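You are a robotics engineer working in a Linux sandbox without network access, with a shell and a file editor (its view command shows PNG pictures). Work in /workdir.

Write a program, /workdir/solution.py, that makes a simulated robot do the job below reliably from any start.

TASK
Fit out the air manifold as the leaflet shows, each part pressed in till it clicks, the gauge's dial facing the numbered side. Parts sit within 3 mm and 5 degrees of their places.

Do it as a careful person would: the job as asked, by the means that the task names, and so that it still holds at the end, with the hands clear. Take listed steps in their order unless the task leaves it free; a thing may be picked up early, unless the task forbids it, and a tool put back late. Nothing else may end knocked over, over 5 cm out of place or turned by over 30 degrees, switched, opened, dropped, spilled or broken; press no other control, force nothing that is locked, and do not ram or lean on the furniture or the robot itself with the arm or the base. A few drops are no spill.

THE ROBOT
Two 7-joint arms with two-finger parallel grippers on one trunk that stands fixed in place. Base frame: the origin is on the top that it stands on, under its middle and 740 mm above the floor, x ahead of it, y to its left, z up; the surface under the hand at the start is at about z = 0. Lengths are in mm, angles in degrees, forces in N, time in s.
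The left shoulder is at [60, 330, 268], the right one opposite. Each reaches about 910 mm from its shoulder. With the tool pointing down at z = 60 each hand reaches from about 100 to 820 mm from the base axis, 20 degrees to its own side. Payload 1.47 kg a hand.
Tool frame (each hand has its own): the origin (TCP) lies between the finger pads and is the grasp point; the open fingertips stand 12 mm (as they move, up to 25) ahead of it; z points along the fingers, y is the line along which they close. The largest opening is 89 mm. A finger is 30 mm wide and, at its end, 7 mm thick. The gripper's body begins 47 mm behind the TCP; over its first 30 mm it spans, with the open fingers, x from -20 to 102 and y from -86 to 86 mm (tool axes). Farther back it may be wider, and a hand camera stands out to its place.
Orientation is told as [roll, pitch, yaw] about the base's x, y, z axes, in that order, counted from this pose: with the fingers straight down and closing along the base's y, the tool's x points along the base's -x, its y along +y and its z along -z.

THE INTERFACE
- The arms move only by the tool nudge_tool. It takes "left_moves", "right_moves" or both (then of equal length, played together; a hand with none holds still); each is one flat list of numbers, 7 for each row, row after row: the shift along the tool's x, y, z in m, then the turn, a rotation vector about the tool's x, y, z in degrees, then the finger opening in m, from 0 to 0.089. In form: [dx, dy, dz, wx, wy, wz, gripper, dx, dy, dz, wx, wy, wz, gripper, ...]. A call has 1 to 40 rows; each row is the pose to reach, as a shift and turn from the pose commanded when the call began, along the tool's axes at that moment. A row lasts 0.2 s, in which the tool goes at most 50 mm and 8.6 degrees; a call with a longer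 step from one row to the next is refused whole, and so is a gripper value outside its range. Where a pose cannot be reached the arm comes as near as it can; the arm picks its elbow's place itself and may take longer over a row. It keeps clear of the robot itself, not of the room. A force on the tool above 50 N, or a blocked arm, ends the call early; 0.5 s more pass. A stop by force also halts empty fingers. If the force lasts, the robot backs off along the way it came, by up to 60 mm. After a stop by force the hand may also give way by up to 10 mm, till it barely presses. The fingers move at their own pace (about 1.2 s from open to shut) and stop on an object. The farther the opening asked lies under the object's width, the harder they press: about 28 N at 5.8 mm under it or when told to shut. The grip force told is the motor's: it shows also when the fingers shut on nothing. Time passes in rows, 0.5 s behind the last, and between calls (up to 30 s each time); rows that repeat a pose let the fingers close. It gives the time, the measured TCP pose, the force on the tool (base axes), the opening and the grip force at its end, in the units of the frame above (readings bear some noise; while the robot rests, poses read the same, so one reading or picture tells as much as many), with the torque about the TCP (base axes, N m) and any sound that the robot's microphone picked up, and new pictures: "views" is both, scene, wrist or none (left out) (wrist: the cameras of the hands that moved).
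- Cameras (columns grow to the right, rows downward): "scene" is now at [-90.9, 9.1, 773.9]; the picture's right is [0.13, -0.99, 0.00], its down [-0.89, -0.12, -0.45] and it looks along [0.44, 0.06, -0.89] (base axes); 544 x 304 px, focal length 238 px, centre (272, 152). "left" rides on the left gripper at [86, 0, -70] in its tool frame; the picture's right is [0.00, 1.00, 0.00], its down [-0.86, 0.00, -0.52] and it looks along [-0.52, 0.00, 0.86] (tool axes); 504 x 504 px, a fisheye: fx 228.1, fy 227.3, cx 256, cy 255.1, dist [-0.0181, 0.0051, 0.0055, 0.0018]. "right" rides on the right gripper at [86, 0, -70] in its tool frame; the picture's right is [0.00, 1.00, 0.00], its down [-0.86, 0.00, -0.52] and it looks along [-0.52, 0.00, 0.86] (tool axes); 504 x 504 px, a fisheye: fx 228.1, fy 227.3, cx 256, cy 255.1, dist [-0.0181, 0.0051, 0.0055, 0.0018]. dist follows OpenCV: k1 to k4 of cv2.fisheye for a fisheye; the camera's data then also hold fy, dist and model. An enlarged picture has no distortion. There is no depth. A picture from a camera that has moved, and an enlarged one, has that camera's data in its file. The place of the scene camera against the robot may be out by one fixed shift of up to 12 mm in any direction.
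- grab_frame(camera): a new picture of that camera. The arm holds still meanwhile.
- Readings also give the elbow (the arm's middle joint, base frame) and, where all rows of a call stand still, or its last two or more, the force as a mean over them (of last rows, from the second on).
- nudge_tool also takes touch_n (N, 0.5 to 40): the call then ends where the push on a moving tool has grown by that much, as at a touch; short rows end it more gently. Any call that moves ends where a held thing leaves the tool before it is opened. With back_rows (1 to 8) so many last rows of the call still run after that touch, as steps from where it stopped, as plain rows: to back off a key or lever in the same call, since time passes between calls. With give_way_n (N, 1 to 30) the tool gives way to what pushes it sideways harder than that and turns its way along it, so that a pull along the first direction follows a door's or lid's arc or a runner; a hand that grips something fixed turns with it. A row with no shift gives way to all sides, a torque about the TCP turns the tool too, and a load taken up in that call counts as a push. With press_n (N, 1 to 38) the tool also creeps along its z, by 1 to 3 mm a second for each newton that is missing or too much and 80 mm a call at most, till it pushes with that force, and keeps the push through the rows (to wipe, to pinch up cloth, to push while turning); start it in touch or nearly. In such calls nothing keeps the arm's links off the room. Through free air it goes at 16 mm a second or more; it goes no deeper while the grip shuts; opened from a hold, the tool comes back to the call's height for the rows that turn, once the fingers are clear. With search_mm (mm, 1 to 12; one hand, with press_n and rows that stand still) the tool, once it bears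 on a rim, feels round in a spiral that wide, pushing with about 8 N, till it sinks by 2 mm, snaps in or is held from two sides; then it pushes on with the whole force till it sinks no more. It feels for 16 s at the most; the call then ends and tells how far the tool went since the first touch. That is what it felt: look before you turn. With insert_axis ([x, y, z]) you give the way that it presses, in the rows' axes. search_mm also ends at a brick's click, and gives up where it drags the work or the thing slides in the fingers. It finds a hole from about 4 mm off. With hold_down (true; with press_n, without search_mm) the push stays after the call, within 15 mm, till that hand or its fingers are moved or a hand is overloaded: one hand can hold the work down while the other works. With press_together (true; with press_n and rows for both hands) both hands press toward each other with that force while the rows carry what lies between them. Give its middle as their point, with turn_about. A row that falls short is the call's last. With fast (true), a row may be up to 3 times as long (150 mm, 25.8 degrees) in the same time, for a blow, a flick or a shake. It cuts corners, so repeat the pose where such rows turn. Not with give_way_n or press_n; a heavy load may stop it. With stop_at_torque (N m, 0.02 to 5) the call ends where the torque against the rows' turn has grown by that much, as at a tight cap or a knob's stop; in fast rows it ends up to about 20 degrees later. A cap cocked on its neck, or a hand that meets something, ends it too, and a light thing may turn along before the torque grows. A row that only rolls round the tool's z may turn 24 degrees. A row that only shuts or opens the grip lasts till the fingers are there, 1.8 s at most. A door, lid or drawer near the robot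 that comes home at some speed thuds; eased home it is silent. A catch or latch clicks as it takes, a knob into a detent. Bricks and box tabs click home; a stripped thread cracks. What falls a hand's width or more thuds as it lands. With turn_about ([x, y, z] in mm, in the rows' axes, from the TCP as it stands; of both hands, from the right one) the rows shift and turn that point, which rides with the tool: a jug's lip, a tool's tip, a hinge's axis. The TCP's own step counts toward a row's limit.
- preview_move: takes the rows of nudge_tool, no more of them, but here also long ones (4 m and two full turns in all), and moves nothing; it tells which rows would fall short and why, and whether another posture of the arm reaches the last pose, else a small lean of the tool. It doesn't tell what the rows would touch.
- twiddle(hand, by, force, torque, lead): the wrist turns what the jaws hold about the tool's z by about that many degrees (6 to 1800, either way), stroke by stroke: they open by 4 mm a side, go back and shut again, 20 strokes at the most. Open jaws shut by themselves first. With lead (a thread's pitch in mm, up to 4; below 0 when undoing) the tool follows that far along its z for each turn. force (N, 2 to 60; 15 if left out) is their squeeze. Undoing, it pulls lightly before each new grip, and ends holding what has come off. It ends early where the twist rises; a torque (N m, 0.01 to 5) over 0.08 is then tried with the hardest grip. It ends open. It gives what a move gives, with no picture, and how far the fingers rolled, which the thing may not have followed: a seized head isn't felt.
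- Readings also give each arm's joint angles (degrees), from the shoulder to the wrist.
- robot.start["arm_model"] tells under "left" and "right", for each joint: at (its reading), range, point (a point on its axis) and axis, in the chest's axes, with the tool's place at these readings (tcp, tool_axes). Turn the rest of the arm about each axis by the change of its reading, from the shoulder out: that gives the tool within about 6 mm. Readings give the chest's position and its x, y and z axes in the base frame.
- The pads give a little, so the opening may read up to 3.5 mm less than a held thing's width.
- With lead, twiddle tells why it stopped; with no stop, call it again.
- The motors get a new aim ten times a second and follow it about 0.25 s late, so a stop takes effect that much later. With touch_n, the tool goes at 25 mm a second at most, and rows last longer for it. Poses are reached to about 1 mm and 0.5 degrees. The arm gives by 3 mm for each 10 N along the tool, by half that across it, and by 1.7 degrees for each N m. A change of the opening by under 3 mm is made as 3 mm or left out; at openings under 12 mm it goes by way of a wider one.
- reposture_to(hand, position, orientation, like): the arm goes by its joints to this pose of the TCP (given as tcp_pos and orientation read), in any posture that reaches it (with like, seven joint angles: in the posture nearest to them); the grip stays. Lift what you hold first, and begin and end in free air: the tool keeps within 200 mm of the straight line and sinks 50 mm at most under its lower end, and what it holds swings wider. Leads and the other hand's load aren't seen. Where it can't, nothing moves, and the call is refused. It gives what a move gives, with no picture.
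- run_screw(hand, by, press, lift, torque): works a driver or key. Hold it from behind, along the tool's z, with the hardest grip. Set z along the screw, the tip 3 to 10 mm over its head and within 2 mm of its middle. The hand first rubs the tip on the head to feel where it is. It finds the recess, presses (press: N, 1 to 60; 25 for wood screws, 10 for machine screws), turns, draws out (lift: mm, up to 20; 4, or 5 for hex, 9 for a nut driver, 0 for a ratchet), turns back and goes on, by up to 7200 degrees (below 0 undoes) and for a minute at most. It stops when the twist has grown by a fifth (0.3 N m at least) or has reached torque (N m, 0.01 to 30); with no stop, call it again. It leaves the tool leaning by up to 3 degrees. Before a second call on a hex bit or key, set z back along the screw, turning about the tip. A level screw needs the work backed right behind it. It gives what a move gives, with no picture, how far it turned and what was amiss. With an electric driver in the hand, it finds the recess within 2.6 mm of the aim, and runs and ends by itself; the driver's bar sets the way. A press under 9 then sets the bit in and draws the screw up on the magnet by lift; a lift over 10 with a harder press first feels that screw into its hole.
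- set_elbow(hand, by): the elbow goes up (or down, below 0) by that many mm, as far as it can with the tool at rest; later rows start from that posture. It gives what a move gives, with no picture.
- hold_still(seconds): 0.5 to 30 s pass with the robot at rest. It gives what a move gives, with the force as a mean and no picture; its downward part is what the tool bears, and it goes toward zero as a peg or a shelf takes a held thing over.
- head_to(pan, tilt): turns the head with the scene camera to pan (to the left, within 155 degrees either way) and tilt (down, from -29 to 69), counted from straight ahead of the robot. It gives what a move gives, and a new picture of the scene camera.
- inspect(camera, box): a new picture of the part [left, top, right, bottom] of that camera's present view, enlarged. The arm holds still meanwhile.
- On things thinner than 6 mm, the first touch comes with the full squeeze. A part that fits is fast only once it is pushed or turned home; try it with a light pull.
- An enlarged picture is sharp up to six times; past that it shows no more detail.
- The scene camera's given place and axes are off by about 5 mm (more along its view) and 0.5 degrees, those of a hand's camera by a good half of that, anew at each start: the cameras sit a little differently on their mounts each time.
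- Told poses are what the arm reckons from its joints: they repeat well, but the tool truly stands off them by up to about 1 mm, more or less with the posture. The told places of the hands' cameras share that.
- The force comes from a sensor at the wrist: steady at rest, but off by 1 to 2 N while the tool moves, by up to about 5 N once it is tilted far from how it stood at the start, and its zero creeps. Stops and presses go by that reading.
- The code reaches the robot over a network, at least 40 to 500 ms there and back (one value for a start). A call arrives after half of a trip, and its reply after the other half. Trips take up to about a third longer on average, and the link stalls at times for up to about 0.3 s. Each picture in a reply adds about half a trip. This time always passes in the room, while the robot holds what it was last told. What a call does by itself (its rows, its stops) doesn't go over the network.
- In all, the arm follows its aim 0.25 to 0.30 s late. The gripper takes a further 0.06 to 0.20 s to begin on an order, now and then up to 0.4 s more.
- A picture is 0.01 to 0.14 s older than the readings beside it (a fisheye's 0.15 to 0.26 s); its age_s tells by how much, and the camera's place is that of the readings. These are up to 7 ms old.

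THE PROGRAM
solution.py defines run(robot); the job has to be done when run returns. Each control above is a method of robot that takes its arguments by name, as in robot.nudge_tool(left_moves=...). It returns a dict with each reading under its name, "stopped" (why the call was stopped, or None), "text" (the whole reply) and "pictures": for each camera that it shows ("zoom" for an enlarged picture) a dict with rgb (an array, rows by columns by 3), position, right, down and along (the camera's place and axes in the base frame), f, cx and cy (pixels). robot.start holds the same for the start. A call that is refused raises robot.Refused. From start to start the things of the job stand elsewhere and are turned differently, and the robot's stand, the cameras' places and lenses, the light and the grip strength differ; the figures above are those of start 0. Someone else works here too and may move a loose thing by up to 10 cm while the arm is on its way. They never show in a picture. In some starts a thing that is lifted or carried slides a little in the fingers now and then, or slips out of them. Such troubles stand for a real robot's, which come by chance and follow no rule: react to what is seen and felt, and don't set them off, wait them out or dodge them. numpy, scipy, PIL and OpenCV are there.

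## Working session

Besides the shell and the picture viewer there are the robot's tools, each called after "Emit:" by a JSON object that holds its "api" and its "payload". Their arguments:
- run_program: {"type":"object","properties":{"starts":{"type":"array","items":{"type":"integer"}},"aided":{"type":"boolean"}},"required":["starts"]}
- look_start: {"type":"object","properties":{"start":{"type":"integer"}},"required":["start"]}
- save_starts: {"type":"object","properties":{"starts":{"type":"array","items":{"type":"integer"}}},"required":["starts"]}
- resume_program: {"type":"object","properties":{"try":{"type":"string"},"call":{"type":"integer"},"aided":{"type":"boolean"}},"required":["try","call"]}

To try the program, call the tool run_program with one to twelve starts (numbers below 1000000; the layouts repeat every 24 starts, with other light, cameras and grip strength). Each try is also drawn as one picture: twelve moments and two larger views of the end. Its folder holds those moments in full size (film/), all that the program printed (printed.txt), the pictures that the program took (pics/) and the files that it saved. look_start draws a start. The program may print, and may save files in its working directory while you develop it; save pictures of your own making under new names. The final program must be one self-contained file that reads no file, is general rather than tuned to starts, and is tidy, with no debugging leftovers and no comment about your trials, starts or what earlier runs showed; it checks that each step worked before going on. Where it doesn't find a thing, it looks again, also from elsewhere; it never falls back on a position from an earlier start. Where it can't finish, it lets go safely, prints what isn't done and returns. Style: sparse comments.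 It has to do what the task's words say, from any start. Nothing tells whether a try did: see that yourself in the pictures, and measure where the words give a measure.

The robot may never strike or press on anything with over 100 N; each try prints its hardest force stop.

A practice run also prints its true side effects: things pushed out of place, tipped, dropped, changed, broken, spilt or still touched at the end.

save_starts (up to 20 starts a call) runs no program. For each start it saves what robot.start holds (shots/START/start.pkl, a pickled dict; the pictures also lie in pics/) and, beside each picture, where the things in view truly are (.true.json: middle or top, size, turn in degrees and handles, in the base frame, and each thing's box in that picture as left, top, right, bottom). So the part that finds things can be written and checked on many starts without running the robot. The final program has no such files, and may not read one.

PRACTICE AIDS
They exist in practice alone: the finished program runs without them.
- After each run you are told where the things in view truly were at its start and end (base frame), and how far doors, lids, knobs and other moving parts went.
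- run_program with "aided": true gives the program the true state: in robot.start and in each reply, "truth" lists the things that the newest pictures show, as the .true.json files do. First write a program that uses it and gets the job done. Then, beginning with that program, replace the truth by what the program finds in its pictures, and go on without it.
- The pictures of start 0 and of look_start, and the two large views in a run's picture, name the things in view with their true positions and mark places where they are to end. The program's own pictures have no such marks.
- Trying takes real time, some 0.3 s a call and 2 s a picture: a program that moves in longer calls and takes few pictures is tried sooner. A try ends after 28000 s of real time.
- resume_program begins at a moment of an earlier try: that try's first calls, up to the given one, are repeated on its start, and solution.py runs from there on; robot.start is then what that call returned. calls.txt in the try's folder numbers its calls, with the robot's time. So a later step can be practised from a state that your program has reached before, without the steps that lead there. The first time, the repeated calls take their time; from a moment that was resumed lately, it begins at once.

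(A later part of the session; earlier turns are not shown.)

View /tmp/b.png

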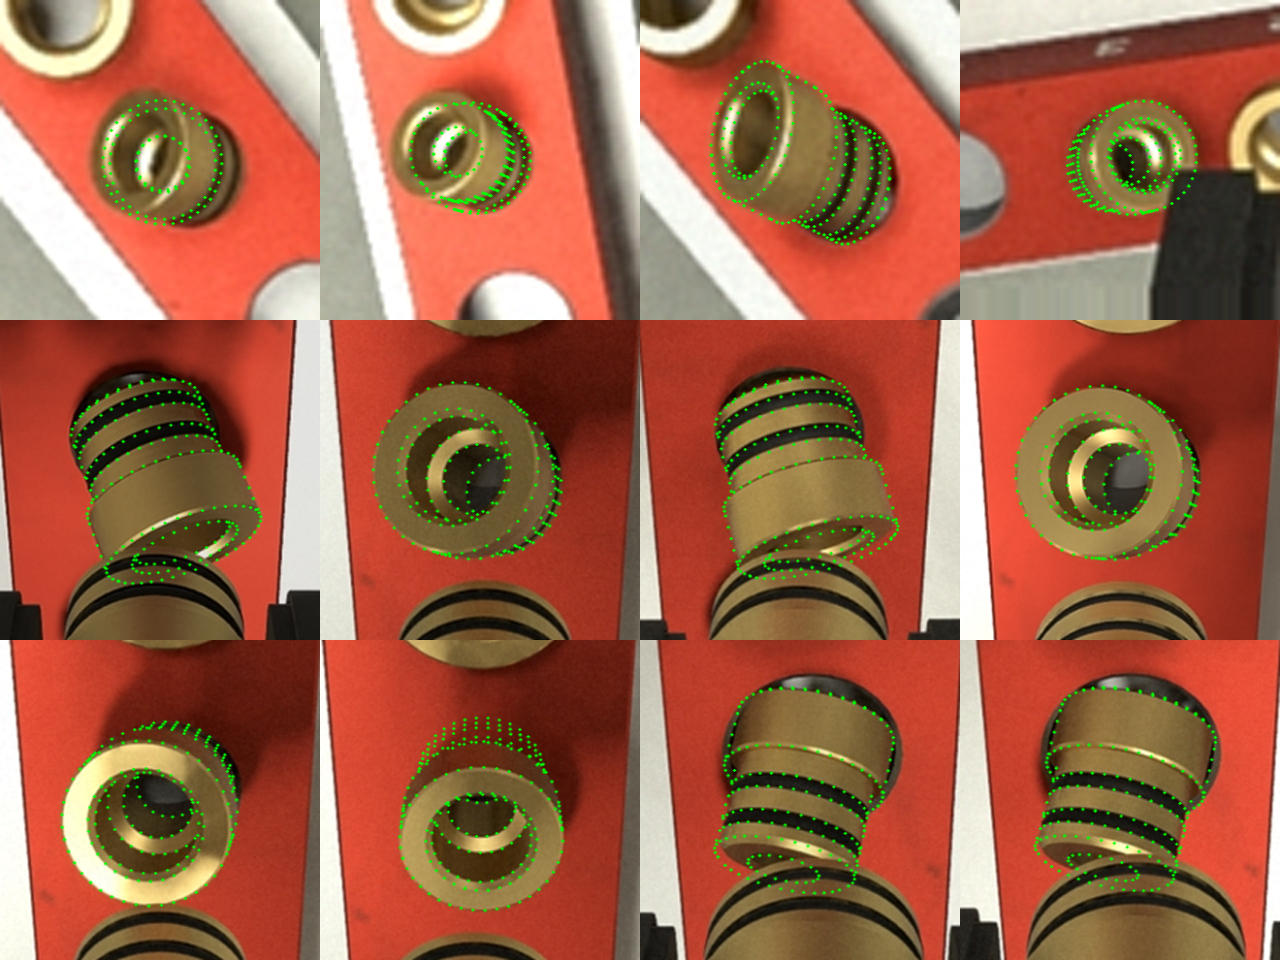

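```bash
cd /workdir && ls src dev && wc -l src/*.py && cat src/d_xroom.py
```

```text
dev:
base.py
brief.sh
calls.py
ed.py
final.py
fitc.py
inhand.py
last.sh
lg.sh
lib.py
load.py
main1.py
main2.py
mk.sh
pics.py
probe.py
probe_an.py
rec.py
refus.py
res.py
sum.sh
survey1.py
survey2.py
t_hand.py
t_ins.py
t_plan.py
tails.py
tune.py
tune2.py
tune3.py
x.sh

src:
a_geom.py
b_body.py
c_shape.py
d_view.py
d_wfind.py
d_xroom.py
e_hand.py
f_job.py
   159 src/a_geom.py
   156 src/b_body.py
   217 src/c_shape.py
   209 src/d_view.py
   217 src/d_wfind.py
   295 src/d_xroom.py
   339 src/e_hand.py
   689 src/f_job.py
  2281 total


# ---------------------------------------------------------------- what is known of the room

def unmeasured_cards(y):
    """Boxes for any leaflets that may stand at the back of the table, within 2 m of this y."""
    return [slab(pose((1000, y, 0)), 520, 2000, 0, 160), slab(pose((1000, y, 0)), 470, 2000, 0, 280)]


class Room:
    CORNER = np.array([-150.0, -800.0, 0.0])

    def __init__(self):
        self.trunk, self.keep_out, self.walls, self.boards, self.fitted, self.loose = [], [], [], [], [], []
        self.cards = unmeasured_cards(0)
        self.block = self.middle = None
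        self.first_views, self.first_parts, self.missed = [], [], []
        self.barred = []  # the tool poses that the controller would not go to
        self.clutter = np.ones((900, 2000), bool)  # the table in 1 mm cells: not known to be bare

    def port(self, number, height):
        """The pose of a part in a port; a gauge so placed faces the numbered side."""
        return self.block @ pose((PORTS[number - 1], 0, height), turn(EZ * 180))

    def block_bodies(self):
        bodies = list(BLOCK)
        for kind, number in self.fitted:
            for body in kind.bodies:
                bodies.append(copy.copy(body))
                bodies[-1].T = inverse(self.block) @ self.port(number, kind.seat) @ body.T
        return bodies

    def fixtures(self):
        boxes = self.trunk + self.cards + self.walls + [slab(pose((1210, 0, 0)), 500, 2000, 0, 2000)]
        if self.block is not None:
            boxes += [slab(self.block, 102, 22.5, 0, BLOCK_TOP), slab(self.block, 102, 36, 0, 5),
                      slab(self.block @ pose((-104, 0, 0)), 5, 9, 0, 28)]
        return boxes + [box for kind, number in self.fitted for box in kind.boxes(self.port(number, kind.seat))]

    def things(self, but=None):
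        parts = [part for part in self.loose if part is not but and part.score > 0.45]
        return self.fixtures() + self.keep_out + [box for part in parts for box in part.kind.boxes(part.T)]

    def boxes(self):
        """What a travelling arm stays out of: the known things, and a layer for all the others."""
        if self.middle is None:
            return self.fixtures() + [slab(pose(), 2000, 2000, -200, 115)]
        beside = [slab(pose((0, self.middle + side * 1430, 0)), 2000, 1000, 0, 115) for side in (1, -1)]
        return self.things() + beside + [slab(pose(), 2000, 2000, -200, 55)]

    def find(self, view, kind, middle, half, step, effort):
        """The parts of one kind that a view shows around a point of the table."""
        area = grid(half, half, step) + middle * (1, 1, 0)
        ground = np.c_[area + 3 * EZ, np.zeros(len(area))][:, None]
        free = (box_gap(ground, self.fixtures(), 5.0) > 1) & (area[:, 0] > -60) & view.sees(area + 9 * EZ)
        aboard = box_gap(ground, self.boards) < -3
        parts = [part for some, floor in ((free & ~aboard, 0.0), (free & aboard, kind.socket)) if some.any()
                 for part in spot(view, kind, area[some], floor, step, effort)]
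        for part in parts:
            if box_gap(part.spheres()[None], self.fixtures() + (self.boards if part.T[2, 2] < 0.75 else []))[0] < -4:
                part.score *= 0.75
        return [part for part in parts if part.resting or not self.foreign(part)]

    def find_on_block(self, view, kind, middle, half, step):
        """The parts of one kind that lie on the block or stick in a port, and are not among the fitted."""
        known = np.zeros(view.usable.shape, np.float32)
        for other, number in self.fitted:
            known[view.outline(apply(self.port(number, other.seat), other.skin))] += other.seat == kind.seat
        area = grid(half, half, step) + (*middle[:2], kind.mouth)
        area = area[(slab(self.block, 110, 30, 0, 100).distance(area) < 0) & view.sees(area + 10 * EZ)]
        searches = ((kind.seat + 3, RESTING), (kind.mouth - 3, FALLEN), (kind.mouth - 3, LEANING))
        parts = [part for floor, effort in searches if len(area) for part in spot(view, kind, area, floor, step, effort)
                 if sample(known, view.project(apply(part.T, kind.skin))[None]).mean() < 0.5]
        for part in parts:
            part.on_block = True
        return distinct(parts)

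    def stands_in_port(self, part, number):
        T = inverse(self.port(number, 0)) @ part.T
        facing = part.kind is not GAUGE or angle(T[:3, 0], EX) < 4
        return facing and angle(T[:3, 2], EZ) < 7 and norm(apply(T, part.kind.middle)[:2]) < 3.5

    def note_kit(self):
        """Notes where the job's own parts lie at first: the best fitting of each colour, as many as it needs."""
        paints = [kind.paint for kind, _ in STEPS]
        for part in sorted(self.loose, key=lambda p: -p.score):
            if part.score > part.kind.sure and part.kind.paint in paints:
                paints.remove(part.kind.paint)
                self.first_parts.append(part.middle())

    def foreign(self, part):
        """Whether something of this colour, and no part of the job, lay there from the start, or may have."""
        place = part.middle()
        if any(norm((place - p)[:2]) < 25 for p in self.first_parts):
            return False
        spots = apply(part.T, part.kind.skin)
        views = [view for view in self.first_views if view.sees(spots).all()]
        for view in views:
            shrink, _, paints = view.maps(place, 2.0)
            if sample(paints[part.kind.paint], (view.project(spots)[None] + 0.5) / shrink - 0.5).mean() > 0.15:
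                return True
        return not views and part.score < part.kind.sure + 0.12

    def misses(self, part):
        """How often a close look has failed to find such a part at its place."""
        return sum(p.kind is part.kind and norm((p.middle() - part.middle())[:2]) < 25 for p in self.missed)

    def note_clutter(self, view, middle, half, but=None):
        edges = view.sharp_edges()
        if but:
            for _, low, high in but.kind.solids:
                skin = but.kind.skin[(but.kind.skin[:, 2] > low - 0.5) & (but.kind.skin[:, 2] < high + 0.5)]
                widened = apply(but.T, skin)[:, None] + 2.5 * heading(np.arange(0, 360, 45))
                edges[view.outline(widened.reshape(-1, 3))] = 0
        cells = np.round(grid(half, half, 1) + middle * (1, 1, 0) - self.CORNER)
        cells = cells[((cells[:, :2] >= 0) & (cells[:, :2] < self.clutter.shape)).all(1)]
        cells = cells[view.sees(cells + self.CORNER + 9 * EZ)]
        column, row = view.project(cells + self.CORNER + 9 * EZ).round().astype(int).T
        width = max(1, int(round(0.8 / view.grain(middle))))
        edges = cv2.dilate(edges.astype("u1"), np.ones((width, width)))
        self.clutter[tuple(cells[:, :2].astype(int).T)] = edges[row, column]

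    def note_boards(self):
        """Finds the kit boards, which are darker than the table in all the first views."""
        cells = np.dstack([*np.indices(self.clutter.shape), np.full(self.clutter.shape, BOARD)]) + self.CORNER
        dark = (slab(self.block, 108, 30, 0, BLOCK_TOP).distance(cells) > 0).astype(np.float32)
        for view in self.first_views:
            pixels, light = view.project(cells), view.shade[..., 1]
            shade = sample(ramp(light - np.percentile(light[view.usable > 0], 65), -0.1, -0.5), pixels)
            dark = np.where(sample(view.usable, pixels) > 0.9, np.minimum(dark, shade), dark)
        around = grid(110, 110, 1).reshape(221, 221, 3).transpose(1, 0, 2)
        turns = [turn(EZ * yaw) for yaw in range(-3, 4)]
        for half in BOARDS:
            outside = [slab(pose(R=R), *half, -50, 50, 3).distance(around) for R in turns]
            rims = [[np.abs(side * d - 2.5) < 2 for side in (-1, 1)] for d in outside]
            contrast = np.array([cv2.filter2D(dark, -1, inner / inner.sum() - outer / outer.sum())
                                 for inner, outer in rims])
            best, x, y = np.unravel_index(contrast.argmax(), contrast.shape)
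            log("board", half, best - 3, self.CORNER + (x, y, 0), contrast.max().round(2))  #DEV
            if contrast.max() > 0.42:
                self.boards.append(slab(pose(self.CORNER + (x, y, 0), turns[best]), *half, -50, BOARD, 3))
                dark[self.boards[-1].distance(cells - BOARD * EZ) < 0] = 0

    def follow_boards(self, view):
        """Corrects the boards' places by those of their edges that a near view shows."""
        for i, board in enumerate(self.boards):
            top = [Plate(*board.half[:2], BOARD, BLACK, spacing=2.0)]
            T, score = refine([view], top, flat(board.T), np.diag([2, 2, 0, 0, 0, 0.3]), 3, BOARD * EZ)
            if score > 0.5:
                self.boards[i] = slab(T, *board.half[:2], -50, BOARD, 3)

    def mark_clutter(self, place, half):
        x, y = np.round(place - self.CORNER)[:2].astype(int)
        self.clutter[max(0, x - half):x + half, max(0, y - half):y + half] = True

    def elbow_room(self, points):
        """How far each point is, seen from above, from anything that lies on the table."""
        free = cv2.distanceTransform((~self.clutter).astype("u1"), cv2.DIST_L2, 5)
        cells = np.clip(np.round(points - self.CORNER)[..., :2], 0, np.subtract(free.shape, 1)).astype(int)
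        boards = [np.maximum(board.distance(points * (1, 1, 0)), 0) for board in self.boards]
        return np.min(boards + [free[cells[..., 0], cells[..., 1]]], 0)


# ---------------------------------------------------------------- grasps

# `use` is "head" for a hold that can insert the part, "stem" for one that can hand it over, else "move".
Grasp = namedtuple("Grasp", "T width opening use cost")


def centred(kind, T, width):
    """A part's pose in the tool frame once the pads have closed on it."""
    axis = T[:3, 2]
    if abs(axis[1]) > 0.8:
        return shifted(T, -apply(T, kind.middle)[1] * EY)
    held = np.array([0, 0, tip_depth(width) - 6])
    pivot = T[:3, 3] + axis * np.clip((held - T[:3, 3]) @ axis, 0, kind.length)
    R = swing(axis, axis * (1, 0, 1))
    if kind is GAUGE and abs(T[1, 1]) > 0.8:
        R = swing(R @ T[:3, 1], EY * np.sign(T[1, 1])) @ R
    elif kind is GAUGE and width > 30:
        pivot, R = apply(T @ DIAL, 10 * EZ), np.eye(3)
    return pose(pivot * (1, 0, 1) + R @ (T[:3, 3] - pivot), R @ T[:3, :3])


def grasp_at(tip, R, width, use, cost, floor=2.0):
    """Grasps with the middle of the fingertips at `tip`, raised to keep their corners off the table."""
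    grasps = []
    for gap, extra in ((5.0, 0.0), (2.5, 1.5)):
        sag = PAD * abs(R[2, 0]) + (width / 2 + gap + 7) * abs(R[2, 1])
        raised = tip + EZ * max(0.0, floor + sag - tip[2])
        grasps.append(Grasp(pose(raised - tip_depth(width) * R[:, 2], R), width, width + 2 * gap, use, cost + extra))
    return grasps


def end_grasps(part):
    """Holds along the axis of a part that stands on one of its ends."""
    kind, T = part.kind, part.T
    upright = T[2, 2] > 0
    depth, width = (kind.hold, kind.width) if upright else (min(kind.neck - 2, 15), 2 * kind.solids[0][0])
    down = -T[:3, 2] * np.sign(T[2, 2])
    rolls = (0, 180) if kind is GAUGE else range(0, 360, 15)
    grasps = []
    for roll in rolls:
        R = axes(down, T[:3, :3] @ heading(roll))
        for aside, tilt, higher in ((0, 0, 0), (4, 0, 0), (-4, 0, 0), (9, 0, 0), (-9, 0, 0), (0, 0, 3.5),
                                    (0, 15, 0), (0, -15, 0), (0, 30, 0), (0, -30, 0), (3, 43, 0), (5, 52, 0)):
            use = ("head" if upright else "stem") if abs(aside) < 5 and not tilt and angle(down, -EZ) < 8 else "move"
            tip = apply(T, EZ * depth) + aside * R[:, 0] - higher * down
            grasps += grasp_at(tip, R @ turn(EY * tilt), width, use, abs(aside) / 2 + abs(tilt) / 6 + 2 * higher)
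    return grasps


def side_grasps(part):
    """Holds from above on a part that lies on its side."""
    kind, T = part.kind, part.T
    (stem, _, neck), (head, _, length) = kind.solids[0], kind.solids[-1]
    thickest = max(r for r, _, _ in kind.solids)
    reach = min(neck - 4, kind.hold - 4)
    holds = [(reach - PAD, 0, 2 * stem, "stem", 0), (reach - PAD - 5, 0, 2 * stem, "stem", 3)]
    if kind is GAUGE and abs(T[2, 1]) > 0.7:
        holds += [(54.5, yaw, 39.2, "move", 0) for yaw in range(-45, 46, 15)]
    elif kind is GAUGE:
        holds += [(54.5, 0, kind.width, "move", 0)]
    else:
        holds += [(length / 2, 0, 2 * thickest, "move", 0), (length + 3, 0, 2 * head, "move", 2)]
        holds += [(length / 2, 90, length, "move", 3)]
    grasps = []
    for height, yaw, width, use, cost in holds:
        middle = apply(T, EZ * height)
        for flip in (0, 180):
            level = axes(-EZ, heading(yaw_of(T[:3, 2]) + yaw + flip))
            for tilt, lean, aside in ((0, 0, 0), (12, 0, 0), (-12, 0, 0), (0, 14, 0), (0, -14, 0), (0, 0, 9),
                                      (0, 0, -9), (30, 0, 0), (-30, 0, 0), (43, 0, 0), (52, 0, 0), (30, 14, 0),
                                      (30, -14, 0)):
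                R = level @ turn(EY * tilt) @ turn(EX * lean)
                towards_camera = T[:3, 2] @ R[:, 0] > 0 > T[:3, 2] @ R[:, 2] + 0.05
                if (not aside or yaw == 90 or width > 30) and (use == "move" or abs(tilt) < 20 and not towards_camera):
                    deep = apply(T, EZ * np.clip(height, 0, length))[2] - middle[2] - (2.5 if width > 30 else 6.5)
                    tip = middle - deep * R[:, 2] + aside * R[:, 0]
                    grasps += grasp_at(tip, R, width, use, cost + abs(tilt) / 4 + abs(lean) / 3 + abs(aside) / 4)
    return grasps


def tight_grasps(part):
    """Holds with only an edge or a corner of the pads, for a part that is hemmed in."""
    kind, T = part.kind, part.T
    heights = np.arange(0.5, kind.length)
    radii = np.array([next(r for r, _, high in kind.solids if h < high) for h in heights])
    axis, standing = apply(T, heights[:, None] * EZ), abs(T[2, 2]) > 0.75
    low = 2 + max(part.lowest(), axis[:, 2].max() - 13 if standing else 0)
    grasps = []
    for yaw in range(0, 360, 20 if standing else 90):
        level = axes(-EZ, heading(yaw_of(T[:3, 2]) + yaw))
        for tilt in (-22, -11, 0, 11, 22, 33, 43, 52):
            R = level @ turn(EY * tilt)
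            centre = part.middle() * (1, 1, 0) + (low + PAD * abs(R[2, 0])) * EZ
            for aside in range(-36, 37, 2):
                tip = centre + aside * level[:, 0]
                x, _, z = ((axis - tip) @ R).T
                inside = np.minimum(PAD - np.abs(x), -z)
                if yaw % 180 and not standing:
                    width, spare, cost = kind.length, (inside + radii)[[0, -1]].min() - 5, 7
                else:
                    radius = radii[inside > min(-4, inside.max() - 1)].max()
                    width, spare, cost = 2 * radius, inside[radii == radius].max() - 1.5, 6
                if spare > 0:
                    cost += abs(tilt) / 4 + abs(aside) / 8 + 1.5 * max(0, 4 - spare)
                    grasps += grasp_at(tip, R, width, "move", cost)
    return grasps


def free_grasps(grasps, part, room, seen):
    """The grasps that keep clear of the room, with what they risk added to their cost."""
    if not grasps:
        return []
    poses = np.array([g.T for g in grasps])
    fingers = np.array([apply(g.T, finger_spheres(g.opening)[:, :3]) for g in grasps])
    fingers = np.dstack([fingers, np.broadcast_to(finger_spheres(0)[:, 3], fingers.shape[:2])])
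    things = room.things(part)
    finger_gap = box_gap(fingers, things, 4.0)
    palm_gap = np.minimum(box_gap(carried(poses, PALM), things + [slab(pose(), 2000, 2000, -200, 24)], 25.0),
                          box_gap(carried(poses @ pose((0, 0, -40)), PALM), things, 25.0))
    risk = np.maximum(0, 1 - finger_gap / 4) * 8 + np.maximum(0, 1 - palm_gap / 25) ** 2 * 12
    risk += np.minimum(3.5 - box_gap(fingers, room.boards, 3.5), 7) * 3.5
    if seen:
        between = [(x, y) for x in np.linspace(-14, 14, 11) for y in np.linspace(-0.5, 0.5, 11)]
        swept = np.array([apply(g.T, [(x, y * g.opening, tip_depth(g.opening)) for x, y in between]) for g in grasps])
        swept = np.concatenate([fingers, np.dstack([swept, np.zeros(swept.shape[:2])])], 1)
        above = np.maximum(0, swept[..., 2] - BOARD)
        room_left = np.hypot(room.elbow_room(swept[..., :3]), 2 * above) - swept[..., 3]
        risk += np.clip(1 - room_left.min(1) / 5, 0, 2) * 6 + np.minimum((room_left < 1).sum(1), 40) * 1.5
    for T in part.spoiled + room.barred:
        unlike = (norm(poses[:, :3, 3] - T[:3, 3]) / 5) ** 2 + (1 - np.abs(poses[:, :3, 1] @ T[:3, 1])) * 25
        risk += 25 * np.exp(-unlike)
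    return [g._replace(cost=g.cost + r) for g, r, a, b in zip(grasps, risk, finger_gap, palm_gap) if a > 0 and b > 5]
```

```bash
cd /workdir && sed -n 1,420p src/f_job.py
```

```text
# ---------------------------------------------------------------- the job

def lifted(hand, T, opening=None):
    """The pose from which the hand comes straight to this one: from above, or at a slant beside the robot's body."""
    room, rises = hand.room, np.arange(0, 140, 7.0)[:, None]
    spheres = carried(T[None], hand.tool_spheres(opening, 2))
    body = room.trunk + room.keep_out
    away = unit(min((T[:3, 3] * (1, 1, 0) - (*foot[:2], 0) for foot in (np.zeros(2), hand.arm.shoulder,
                                                                         hand.partner.arm.shoulder)), key=norm))
    closing = unit(T[:3, 1] * (1, 1, 0))
    away -= 0.75 * closing * (away @ closing)
    for slant in (0, 0.25, 0.5, 0.8, 1.1):
        path = spheres + np.c_[rises * (EZ + slant * away), 0 * rises][:, None]
        gaps = box_gap(path, body)
        if (gaps > np.minimum(gaps[0] - 1 + rises[:, 0] / 3, 14)).all():
            break
    free = box_gap(path[3:], [box for box in room.boxes() if box not in body]) > 18
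    return shifted(T, path[3 + free.argmax() if free.any() else -1, 0, :3] - spheres[0, 0, :3])


def viewpoints(room, point, distance, leans, tilts=(15, 0, 31)):
    """Tool poses, with costs, that put the camera at this distance from a point, above it or leaning aside."""
    poses, costs = [], []
    for lean, towards in [(lean, towards) for lean in leans for towards in range(0, 360, 60 if lean else 360)]:
        aside = turn(heading(towards) * lean)
        eye = point + distance * aside[:, 2]
        if box_gap(chain(10, 25, eye, point + 30 * EZ)[None], room.trunk)[0] > 0:
            for yaw in range(0, 360, 60 if lean else 30):
                for tilt in tilts[:1] if lean else tilts:
                    R = aside @ tool_down(yaw, tilt)
                    poses.append(pose(eye - R @ CAMERA[:3, 3], R))
                    costs.append(lean / 3 + abs(tilt - tilts[0]) / 12)
    return np.array(poses).reshape(-1, 4, 4), np.array(costs)


class Job:
    def __init__(self, robot):
        self.robot, self.room = robot, Room()
        self.hands = [Hand(robot, name, self.room) for name in HANDS]
        self.hands[0].partner, self.hands[1].partner = self.hands[::-1]
        arms = [hand.arm for hand in self.hands]
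        self.room.trunk, self.room.keep_out = trunk_boxes(arms), keep_out_boxes(arms)
        self.busy = None
        self.placed = False  # whether the present part stands in its port, yet to be pressed
        self.jammed = False  # whether pressing it has failed
        self.block_checked = False
        self.reaches = {}
        self.bad_holds = []  # the hand, and the present part's axis in it, whenever that led nowhere
        self.rounds = 0

    def use(self, hand):
        hand.partner.park()
        self.busy = hand

    def visit(self, point, poses, costs, hands=None):
        """Brings one of the hands to one of the poses."""
        nearest = sorted(self.hands, key=lambda h: norm((h.arm.shoulder - point)[:2]) - 100 * (h is self.busy))
        for hand in hands or nearest:
            clear = box_gap(carried(poses, hand.tool_spheres()), self.room.boxes()) > 15 if len(poses) else []
            if np.isfinite(hand.prospect(poses[clear][:, None], costs[clear])):
                with excused():
                    self.use(hand)
                    hand.go(poses[clear][:, None], costs[clear])
                    return hand
        raise Trouble("no hand can look at that place")

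    # Getting to know the room

    def bound_sides(self, work, free):
        """Takes the room to be free for so many mm on each side of the work, and where the arms began."""
        middles = [hand.side * (max(hand.span, hand.side * work + free) + 500) for hand in self.hands]
        self.room.walls = [slab(pose((0, y, 0)), 2000, 500, 0, 2000) for y in middles]
        for hand in self.hands:
            hand.choose_rests()

    def prepare(self):
        first = View(self.robot.start["pictures"]["scene"])
        self.bound_sides(first.on_level(first.centre, 0)[1], 750)
        self.find_block(self.calibrate)
        self.bound_sides(self.room.middle, 850)
        self.measure_cards()
        self.survey()

    def wide_views(self):
        """Yields views of the whole table: the head's first, then the hands' from high up."""
        for pan, tilt in ((0, 62), (25, 55), (-25, 55)):
            for hand in self.hands:
                hand.park()
            view = View(hand.call("head_to", pan=pan, tilt=tilt)["pictures"]["scene"])
            if pan:
                hand.call("head_to", pan=0, tilt=62)
            yield view
        for place in np.array([(300, y, 0.0) for y in (150, 450, -150)]):
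            with excused():
                hand = self.visit(place, *viewpoints(self.room, place, 440, (0, 15), (15,)))
                yield hand.mask(hand.look(place, 300))

    def find_block(self, measure):
        for view in self.wide_views():
            for _, rough in block_places(view)[:2]:
                with excused():
                    return measure(rough)
        raise Trouble("the manifold block is nowhere to be seen")

    def calibrate(self, rough):
        """Each hand turns about its own axis over the block, which shows how its camera sits."""
        sightings, top = [], apply(rough, BLOCK_TOP * EZ)
        for hand in sorted(self.hands, key=lambda h: -norm(h.arm.shoulder - top)):
            ways, costs = [], []
            for lean in (0, 20, 35):
                aside = turn(np.cross(EZ, unit((hand.arm.shoulder - top) * (1, 1, 0))) * lean)
                for first in range(0, 360, 45):
                    sweep = [(200, yaw) for yaw in range(0, 181, 30)] + [(170, 180), (140, 180)]
                    sweep += [(110, yaw) for yaw in range(180, -1, -30)]
                    ways.append([pose(top + far * aside[:, 2], aside @ tool_down(first + yaw)) for far, yaw in sweep])
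                    costs.append(lean / 10)
            self.use(hand)
            tints = []
            for T in ways[hand.go(ways, costs)][::3]:
                hand.slide(T)
                view = hand.mask(hand.look(top, 115))
                seen, score = fit_block(view, rough, 12 if sightings else 35)
                log("calib", hand.name, round(score, 2))  #DEV
                if score > 0.45 and (not sightings or seen[:3, 0] @ rough[:3, 0] > 0):
                    sightings.append((hand.name, hand.T, view, seen))
                    rough = flat(seen)
                elif not sightings:
                    raise Trouble("that is not the block")
                tints.append(view.tint)
            hand.tint = np.median(tints, 0)
        corrections, self.room.block = calibrate(sightings)
        log("calib", self.room.block[:3, 3], yaw_of(self.room.block[:3, 0]))  #DEV
        for hand in self.hands:
            hand.correction = corrections.get(hand.name, hand.correction)
        self.room.middle = self.room.block[1, 3]

    def measure_block(self, rough):
        top = apply(rough, BLOCK_TOP * EZ)
        self.room.block = rough
        hand = self.visit(top, *viewpoints(self.room, top, 300, (0, 15), (15,)))
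        view = hand.mask(hand.look(top, 125))
        seen, score = max((fit_block(view, rough @ pose(R=turn(EZ * flip)), 30, self.room.block_bodies())
                           for flip in (0, 180)), key=lambda f: f[1])
        log("block again", seen[:3, 3], yaw_of(seen[:3, 0]), round(score, 2))  #DEV
        if score < 0.45:
            raise Trouble("that is not the block")
        self.room.block = flat(seen)

    def measure_cards(self):
        """Measures the leaflets behind the work from pairs of pictures, so that the hands can go near them."""
        points = []
        for y in self.room.middle + np.array([330, 0, -330]):
            target = np.array([480, y, 0])
            turns = [turn(EY * -20) @ tool_down(yaw, 15) for yaw in (135, 225, 45, -45, 160, 200, 20, -20)]
            poses = np.array([pose(target - R @ (CAMERA[:3, 3] + 490 * SIGHT), R) for R in turns])
            hand = self.visit(target, poses, np.array([0, 0, 0, 0, 4, 4, 4, 4]))
            views = [hand.mask(hand.look(target, 380))]
            hand.slide(hand.aim @ pose((0, 55 * np.sign(-hand.aim[0, 1]), 0)))
            views.append(hand.mask(hand.look(target, 380)))
            points.append(stereo(*views))
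        cards = standing_cards(np.vstack(points))
        log("cards", [(b.T[:3, 3].round(), b.half[0].round()) for b in cards])  #DEV
        if cards:
            self.room.cards = cards + [slab(pose((1115, 0, 0)), 500, 2000, 0, 280)]
            self.room.cards += unmeasured_cards(self.room.middle + 2520) + unmeasured_cards(self.room.middle - 2520)

    def survey(self, wanted=None, near=None):
        """Looks over the table from above, from other places each time, till a wanted part newly shows."""
        if self.rounds > 60:
            raise Trouble("the table has been searched often enough")
        room, offset = self.room, ((0, 0), (-60, 110), (45, -110))[self.rounds % 3]
        self.rounds += 1
        places = [np.array([x + offset[0], room.middle + y + offset[1], 0.0])
                  for x, y in ((390, 240), (140, 240), (140, 0), (390, 0), (390, -240), (140, -240))]
        if near is not None:
            places = [near * (1, 1, 0)] + sorted(places, key=lambda p: norm(p - near))
        for place in places:
            try:
                hand = self.visit(place, *viewpoints(room, place, 420, (0, 15), (15,)))
            except Trouble:
                continue
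            view = hand.mask(hand.look(place, 185))
            found = [part for kind in ([wanted] if wanted else KINDS)
                     for part in room.find(view, kind, place, 210, 2.0, FALLEN if wanted else RESTING)]
            found += room.find_on_block(view, wanted, place, 210, 2.0) if wanted else []
            known = [part.middle() for part in room.loose if part.score > part.kind.sure]
            room.loose = distinct(room.loose + found)
            room.note_clutter(view, place, 170)
            if not wanted:
                room.first_views.append(view)
            elif any(part.score > part.kind.sure + 0.05 + 0.08 * room.misses(part)
                     and all(norm(part.middle() - p) > 20 for p in known) for part in found):
                break
        if not wanted:
            room.note_boards()
            room.note_kit()
        log("survey", [(p.kind.name[:5], *p.middle()[:2].round(), round(p.score, 2)) for p in room.loose if p.score > 0.3 and wanted in (None, p.kind)])  #DEV

    # Picking up

    def inserts(self, hand, number):
        """Whether the hand reaches a port from straight above."""
        port = self.room.port(number, 130)
        key = (hand.name, *np.round(port[:2, 3] / 15))
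        if key not in self.reaches:
            ways = [[pose(port[:3, 3] + z * EZ, axes(-EZ, side * port[:3, 0])) for z in (40, -65)] for side in (1, -1)]
            self.reaches[key] = hand.prospect(ways, [0, 0]) < 14
        return self.reaches[key]

    def distrust(self, hand, axis):
        """The extra cost of a hold that is like one of the last two that failed."""
        return 5 * sum(other is hand and angle(held, axis) < 30 for other, held in self.bad_holds[-2:])

    def grasp_ways(self, hand, part, number, seen):
        useful = {"head": self.inserts(hand, number), "stem": self.inserts(hand.partner, number), "move": False}
        families = [end_grasps(part) if abs(part.T[2, 2]) > 0.75 else side_grasps(part)]
        if seen and part.kind is not GAUGE:
            families.append(tight_grasps(part))
        grasps = []
        for family in families:
            family = [g._replace(cost=g.cost + self.distrust(hand, part.T[:3, 2] @ g.T[:3, :3])) if useful[g.use]
                      else g._replace(cost=g.cost + 14, use="move") for g in free_grasps(family, part, self.room, seen)]
            family.sort(key=lambda g: g.cost)
            grasps += family[:50] + family[50::max(1, len(family) // 60)]
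        return grasps, [[lifted(hand, g.T, g.opening), g.T] for g in grasps]

    def grasp_cost(self, hand, part, number, seen):
        grasps, ways = self.grasp_ways(hand, part, number, seen)
        return hand.prospect(ways, [g.cost for g in grasps]) + 8 * part.balked.count(hand.name)

    def look_closely(self, hand, part, leans):
        """Returns a near view of a part's place, and the parts of its own or a like kind in it, the best first."""
        room, place = self.room, part.middle()
        poses, costs = viewpoints(room, place, 225, leans)
        if part.kind is GAUGE and abs(part.T[2, 1]) < 0.5:
            poses, costs = viewpoints(room, place, 225, (38,))
            costs += 30 * (1 - np.abs(unit((apply(poses, CAMERA[:3, 3][None])[:, 0] - place)[:, :2]) @ part.T[:2, 1]))
        view = self.visit(place, poses, costs, [hand, hand.partner]).look(place, 58)
        rivals = [kind for kind in (LARGE, SMALL) if part.kind in (LARGE, SMALL)] or [part.kind]
        if part.on_block:
            return view, distinct([p for kind in rivals for p in room.find_on_block(view, kind, place, 35, 1.2)])
        found = []
        for half, effort in ((30, RESTING), (55, FALLEN), (30, LEANING)):
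            found = distinct(found + [p for kind in rivals for p in room.find(view, kind, place, half, 1.2, effort)])
            log("examine", part.kind.name, [(p.kind.name[:5], p.middle(), round(p.coarse, 2), round(p.fine, 2), round(angle(p.T[:3, 2], EZ))) for p in found[:2]], true(part.kind, found[0].middle() if found else place))  #DEV
            if any(p.kind is part.kind and p.score > p.kind.sure + 0.06 for p in found):
                break
        return view, found

    def examine(self, hand, part):
        """Looks closely at a part, from aside too if glare leaves doubt; returns the view, and the part as it lies."""
        room, place, slanted = self.room, part.middle(), self.room.misses(part) % 2
        view, found = self.look_closely(hand, part, (25, 35) if slanted else (0, 12, 24))
        if found and not slanted and 0.22 < found[0].score < part.kind.sure + 0.06:
            with excused():
                other = self.look_closely(self.busy, part, (25, 35))
                if other[1] and other[1][0].score > found[0].score:
                    view, found = other
        room.loose.remove(part)
        found = [p for p in found if p.plausible()]
        mine = [p for p in found if p.kind is part.kind]
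        room.loose = distinct([p for p in room.loose if all(norm(p.middle() - f.middle()) > 10 for f in found)] + found)
        if not mine or mine[0] not in room.loose:
            room.note_clutter(view, place, 55)
            room.missed.append(part)
            text = f"the {part.kind.name} is not where it was seen"
            raise Lost(text, place) if part.score > part.kind.sure else Trouble(text)
        if abs(mine[0].T[2, 2]) > 0.75:
            mine[0].T = close_fit([view], part.kind, [mine[0].T], (1, 1, 0.1, 1, 1, 1)).T
        mine[0].spoiled, mine[0].balked, mine[0].doubts = part.spoiled, part.balked, part.doubts
        room.note_clutter(view, place, 55, mine[0])
        room.follow_boards(view)
        return view, mine[0]

    def pick(self, part, number):
        """Picks a part up with the hand and hold that best suit its port."""
        hand = min(self.hands, key=lambda h: self.grasp_cost(h, part, number, False) - 2 * (h is self.busy))
        above, part = self.examine(hand, part)
        if part.kind is GAUGE and abs(unit(above.eye - part.middle()) @ part.T[:3, 1]) < 0.35:
            above, part = self.examine(hand, part)  # seen edge on, its dial might face either way
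        if part.on_block and not self.jammed and self.room.stands_in_port(part, number):
            return self.go_over(part, number)
        part.T = straightened(part)
        costs = {h: self.grasp_cost(h, part, number, True) - 4 * (h is self.busy) for h in self.hands}
        hand = min(costs, key=costs.get)
        if not np.isfinite(costs[hand]):
            part.score *= 0.8
            raise Trouble(f"no hand can take the {part.kind.name} where it lies")
        views = [above] * (hand is self.busy)
        self.use(hand)
        grasps, ways = self.grasp_ways(hand, part, number, True)
        hand.grip(grasps[0].opening)
        part.balked.append(hand.name)
        index = hand.go(ways, [g.cost for g in grasps])
        part.balked.pop()
        grasp, before = grasps[index], part.T
        log("grasp", hand.name, grasp.use, round(grasp.cost, 1), grasp.opening, costs[hand].round(1))  #DEV

        hand.grip(grasp.opening)
        view = hand.mask(hand.look(part.middle(), part.kind.length / 2 + 12))
        ray = unit(above.eye - part.middle())
        offsets = np.vstack([grid(2.4, 2.4, 1.2) + z * ray for z in np.arange(-6, 19, 1.2)])
        tries = [T for _, T in search(view, part.kind.bodies, [part.T], offsets, 1.2, 3)]
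        again = close_fit(views + [view], part.kind, tries + [part.T], (2, 2, 2, 4, 4, 4))
        if again.lowest() < 0.5:
            again = fit(views + [view], part.kind, [shifted(again.T, -again.lowest() * ray)], (2, 2, 0.1, 1, 1, 2))
        log("second", again.middle(), again.middle() - part.middle(), round(again.score, 2), round(angle(again.T[:3, 2], EZ), 1), true(part.kind, again.middle()))  #DEV
        across = axes(again.middle() - view.eye, view.T[:3, 0]).T[:2]
        again.T, score = refine([view], part.kind.bodies, again.T, np.hstack([0.5 * across, 0 * across]), 0.8)
        log("   third", round(score, 2), true(part.kind, again.middle()))  #DEV
        if score < 0.33 - 0.06 * part.doubts:
            part.doubts += 1
            raise Trouble(f"the {part.kind.name} has moved")
        part.T = straightened(again)
        turned = turn_vector(part.T[:3, :3] @ before[:3, :3].T)
        planned = apply(before, part.kind.middle)
        change = np.r_[part.middle() - planned, turned if grasp.use == "head" else turned * EZ]
        target = nudged(grasp.T, change, planned)
        tips = apply(target, finger_spheres(grasp.width)[:, :3])[:, 2].min()
        target = shifted(target, EZ * max(0, 2.3 - tips))

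        part.spoiled.append(target)
        clear = max(8, apply(part.T, part.kind.skin)[:, 2].max() + 8 - tips, 30 - tips)
        out = (ways[index][0] - grasp.T)[:3, 3]
        hand.slide(shifted(target, out * clear / out[2]))
        short = hand.feel(target, 5)
        log("   down", short, hand.T[:3, 3] - target[:3, 3], hand.force)  #DEV
        if short > 2.5:
            raise Trouble(f"the fingers met something beside the {part.kind.name}")
        hand.take(part.kind, part.T, grasp.width)
        hand.load.use, hand.load.taken = grasp.use, hand.T[:3, :3]
        self.room.loose.remove(part)
        hand.withdraw(lifted(hand, hand.aim))

    def look_in_hand(self, hand):
        """Finds how the part sits between the fingers now; returns the view, told in the tool frame."""
        part = hand.load
        view = hand.look(apply(hand.T, part.middle()), part.kind.length / 2 + 14, hand.T)
        offsets = np.vstack([grid(12, 12, 1.2)[:, (0, 2, 1)] + aside * EY for aside in (-1.2, 0, 1.2)])
        part.T = held_pose(view, part, hand.width, offsets, lambda T: T, 1.2, hand.T[2, :3])
        log("   ", true(part.kind, apply(hand.T, part.middle())))  #DEV
        return view

    # Changing the hold

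    def hand_over(self, giver):
        """The other hand takes the part by its head, along its axis."""
        taker, kind = giver.partner, giver.load.kind
        self.look_in_hand(giver)
        stations = [(np.array([x, y, z], float), turn(EZ * azimuth) @ np.array([0, taker.side * np.cos(a), np.sin(a)]))
                    for x in (280, 360) for y in (-90, 0, 90) for z in (150, 220) for azimuth in (-25, 0, 25)
                    for a in np.radians((0, 25, 50))]
        ways, costs, chosen = [], [], []
        for point, axis in stations:
            R = swing(giver.load.T[:3, 2], axis)
            for roll in range(0, 360, 30):
                T = pose(R=turn(axis * roll) @ R)
                T = shifted(T, point - apply(T, giver.load.middle()))
                if T[2, 2] < 0.1 and T[0, 2] > -0.45 and T[1, 2] * giver.side < 0.2:
                    ways.append([T])
                    costs.append((point[2] - 150) / 40 + 2 * T[2, 2])
        ways, costs = np.array(ways), np.array(costs)
        clear = giver.tool_gap(ways[:, 0]) > 18
        ways, costs = ways[clear], costs[clear]
        best = {}
        for plan in giver.postures(ways, costs, seeds=3):
            best.setdefault(plan.way, plan)
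        for way in best:
            offers, risks = self.offers(taker, giver, ways[way, 0])
            plans = taker.postures(offers, risks, best[way].q, seeds=3)
            if plans:
                chosen.append((best[way].cost + plans[0].cost, way))
            if len(chosen) == 30:
                break
        if not chosen:
            raise Trouble("the hands cannot meet")
        first = [way for _, way in sorted(chosen)[:3]]
        giver.go(ways[first], np.arange(len(first)) * 3)
        self.look_in_hand(giver)
        taker.grip(kind.width + 14)
        offers, risks = self.offers(taker, giver, giver.T)
        target = offers[taker.go(offers, risks)][1]
        log("meet", giver.T[:3, 3], giver.T[:3, 2], target[:3, 2], sorted(chosen)[0])  #DEV

        planned = giver.T @ giver.load.T
        view = taker.look(apply(planned, kind.middle), kind.length / 2 + 14)
        across = axes(apply(planned, kind.middle) - view.eye, view.T[:3, 0]).T
        tries = [planned] + [T for _, T in search(view, kind.bodies, [planned], grid(3, 3, 0.6) @ across, 0.8, 2)]
        freedom = np.hstack([across * np.array([[1.5], [1.5], [0.2]]), np.zeros((3, 3))])
        T, score = max((refine([view], kind.bodies, T, freedom, 0.8) for T in tries), key=lambda f: f[1])
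        log("taker", (T - planned)[:3, 3] @ taker.T[:3, :3], round(score, 2), true(kind, apply(T, kind.middle)))  #DEV
        T = T if score > 0.4 else planned
        target = T @ inverse(planned) @ target
        taker.slide(target @ pose((0, 0, kind.hold - kind.length - 6)))
        short = taker.feel(target, 4)
        log("   in", short, taker.T[:3, 3] - target[:3, 3], taker.force)  #DEV
        if short > 4:
            raise Trouble("the hands touched before the part was between the fingers")
        taker.take(kind, T, kind.width)
        taker.load.use, taker.refuge = "head", None
        giver.let_go(6)
        giver.withdraw(giver.aim @ pose((0, 0, -60)))

    def offers(self, taker, giver, T):
        """The taker's ways to the part's head while the giver's tool is at this pose."""
        kind, held = giver.load.kind, T @ giver.load.T
        across = held[:3, 0] if kind is GAUGE else T[:3, 1]
        opening = kind.width + 14
        ways, risks = [], []
        for roll in (0, 180) if kind is GAUGE else (0, 90, 180, 270):
            R = axes(-held[:3, 2], across) @ turn(EZ * roll)
            target = pose(apply(held, EZ * kind.hold) - tip_depth(kind.width) * R[:, 2], R)
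            way = np.array([target @ pose((0, 0, kind.hold - kind.length - 30)), target])
            spheres = carried(way, taker.tool_spheres(opening))
            gap = min(sphere_gap(spheres, carried(T[None], PALM)).min(), box_gap(spheres, self.room.boxes()).min(),
                      sphere_gap(spheres[:, :len(PALM)], carried(T[None], finger_spheres(giver.width + 13))).min())
            if gap > 8:
                ways.append(way)
```

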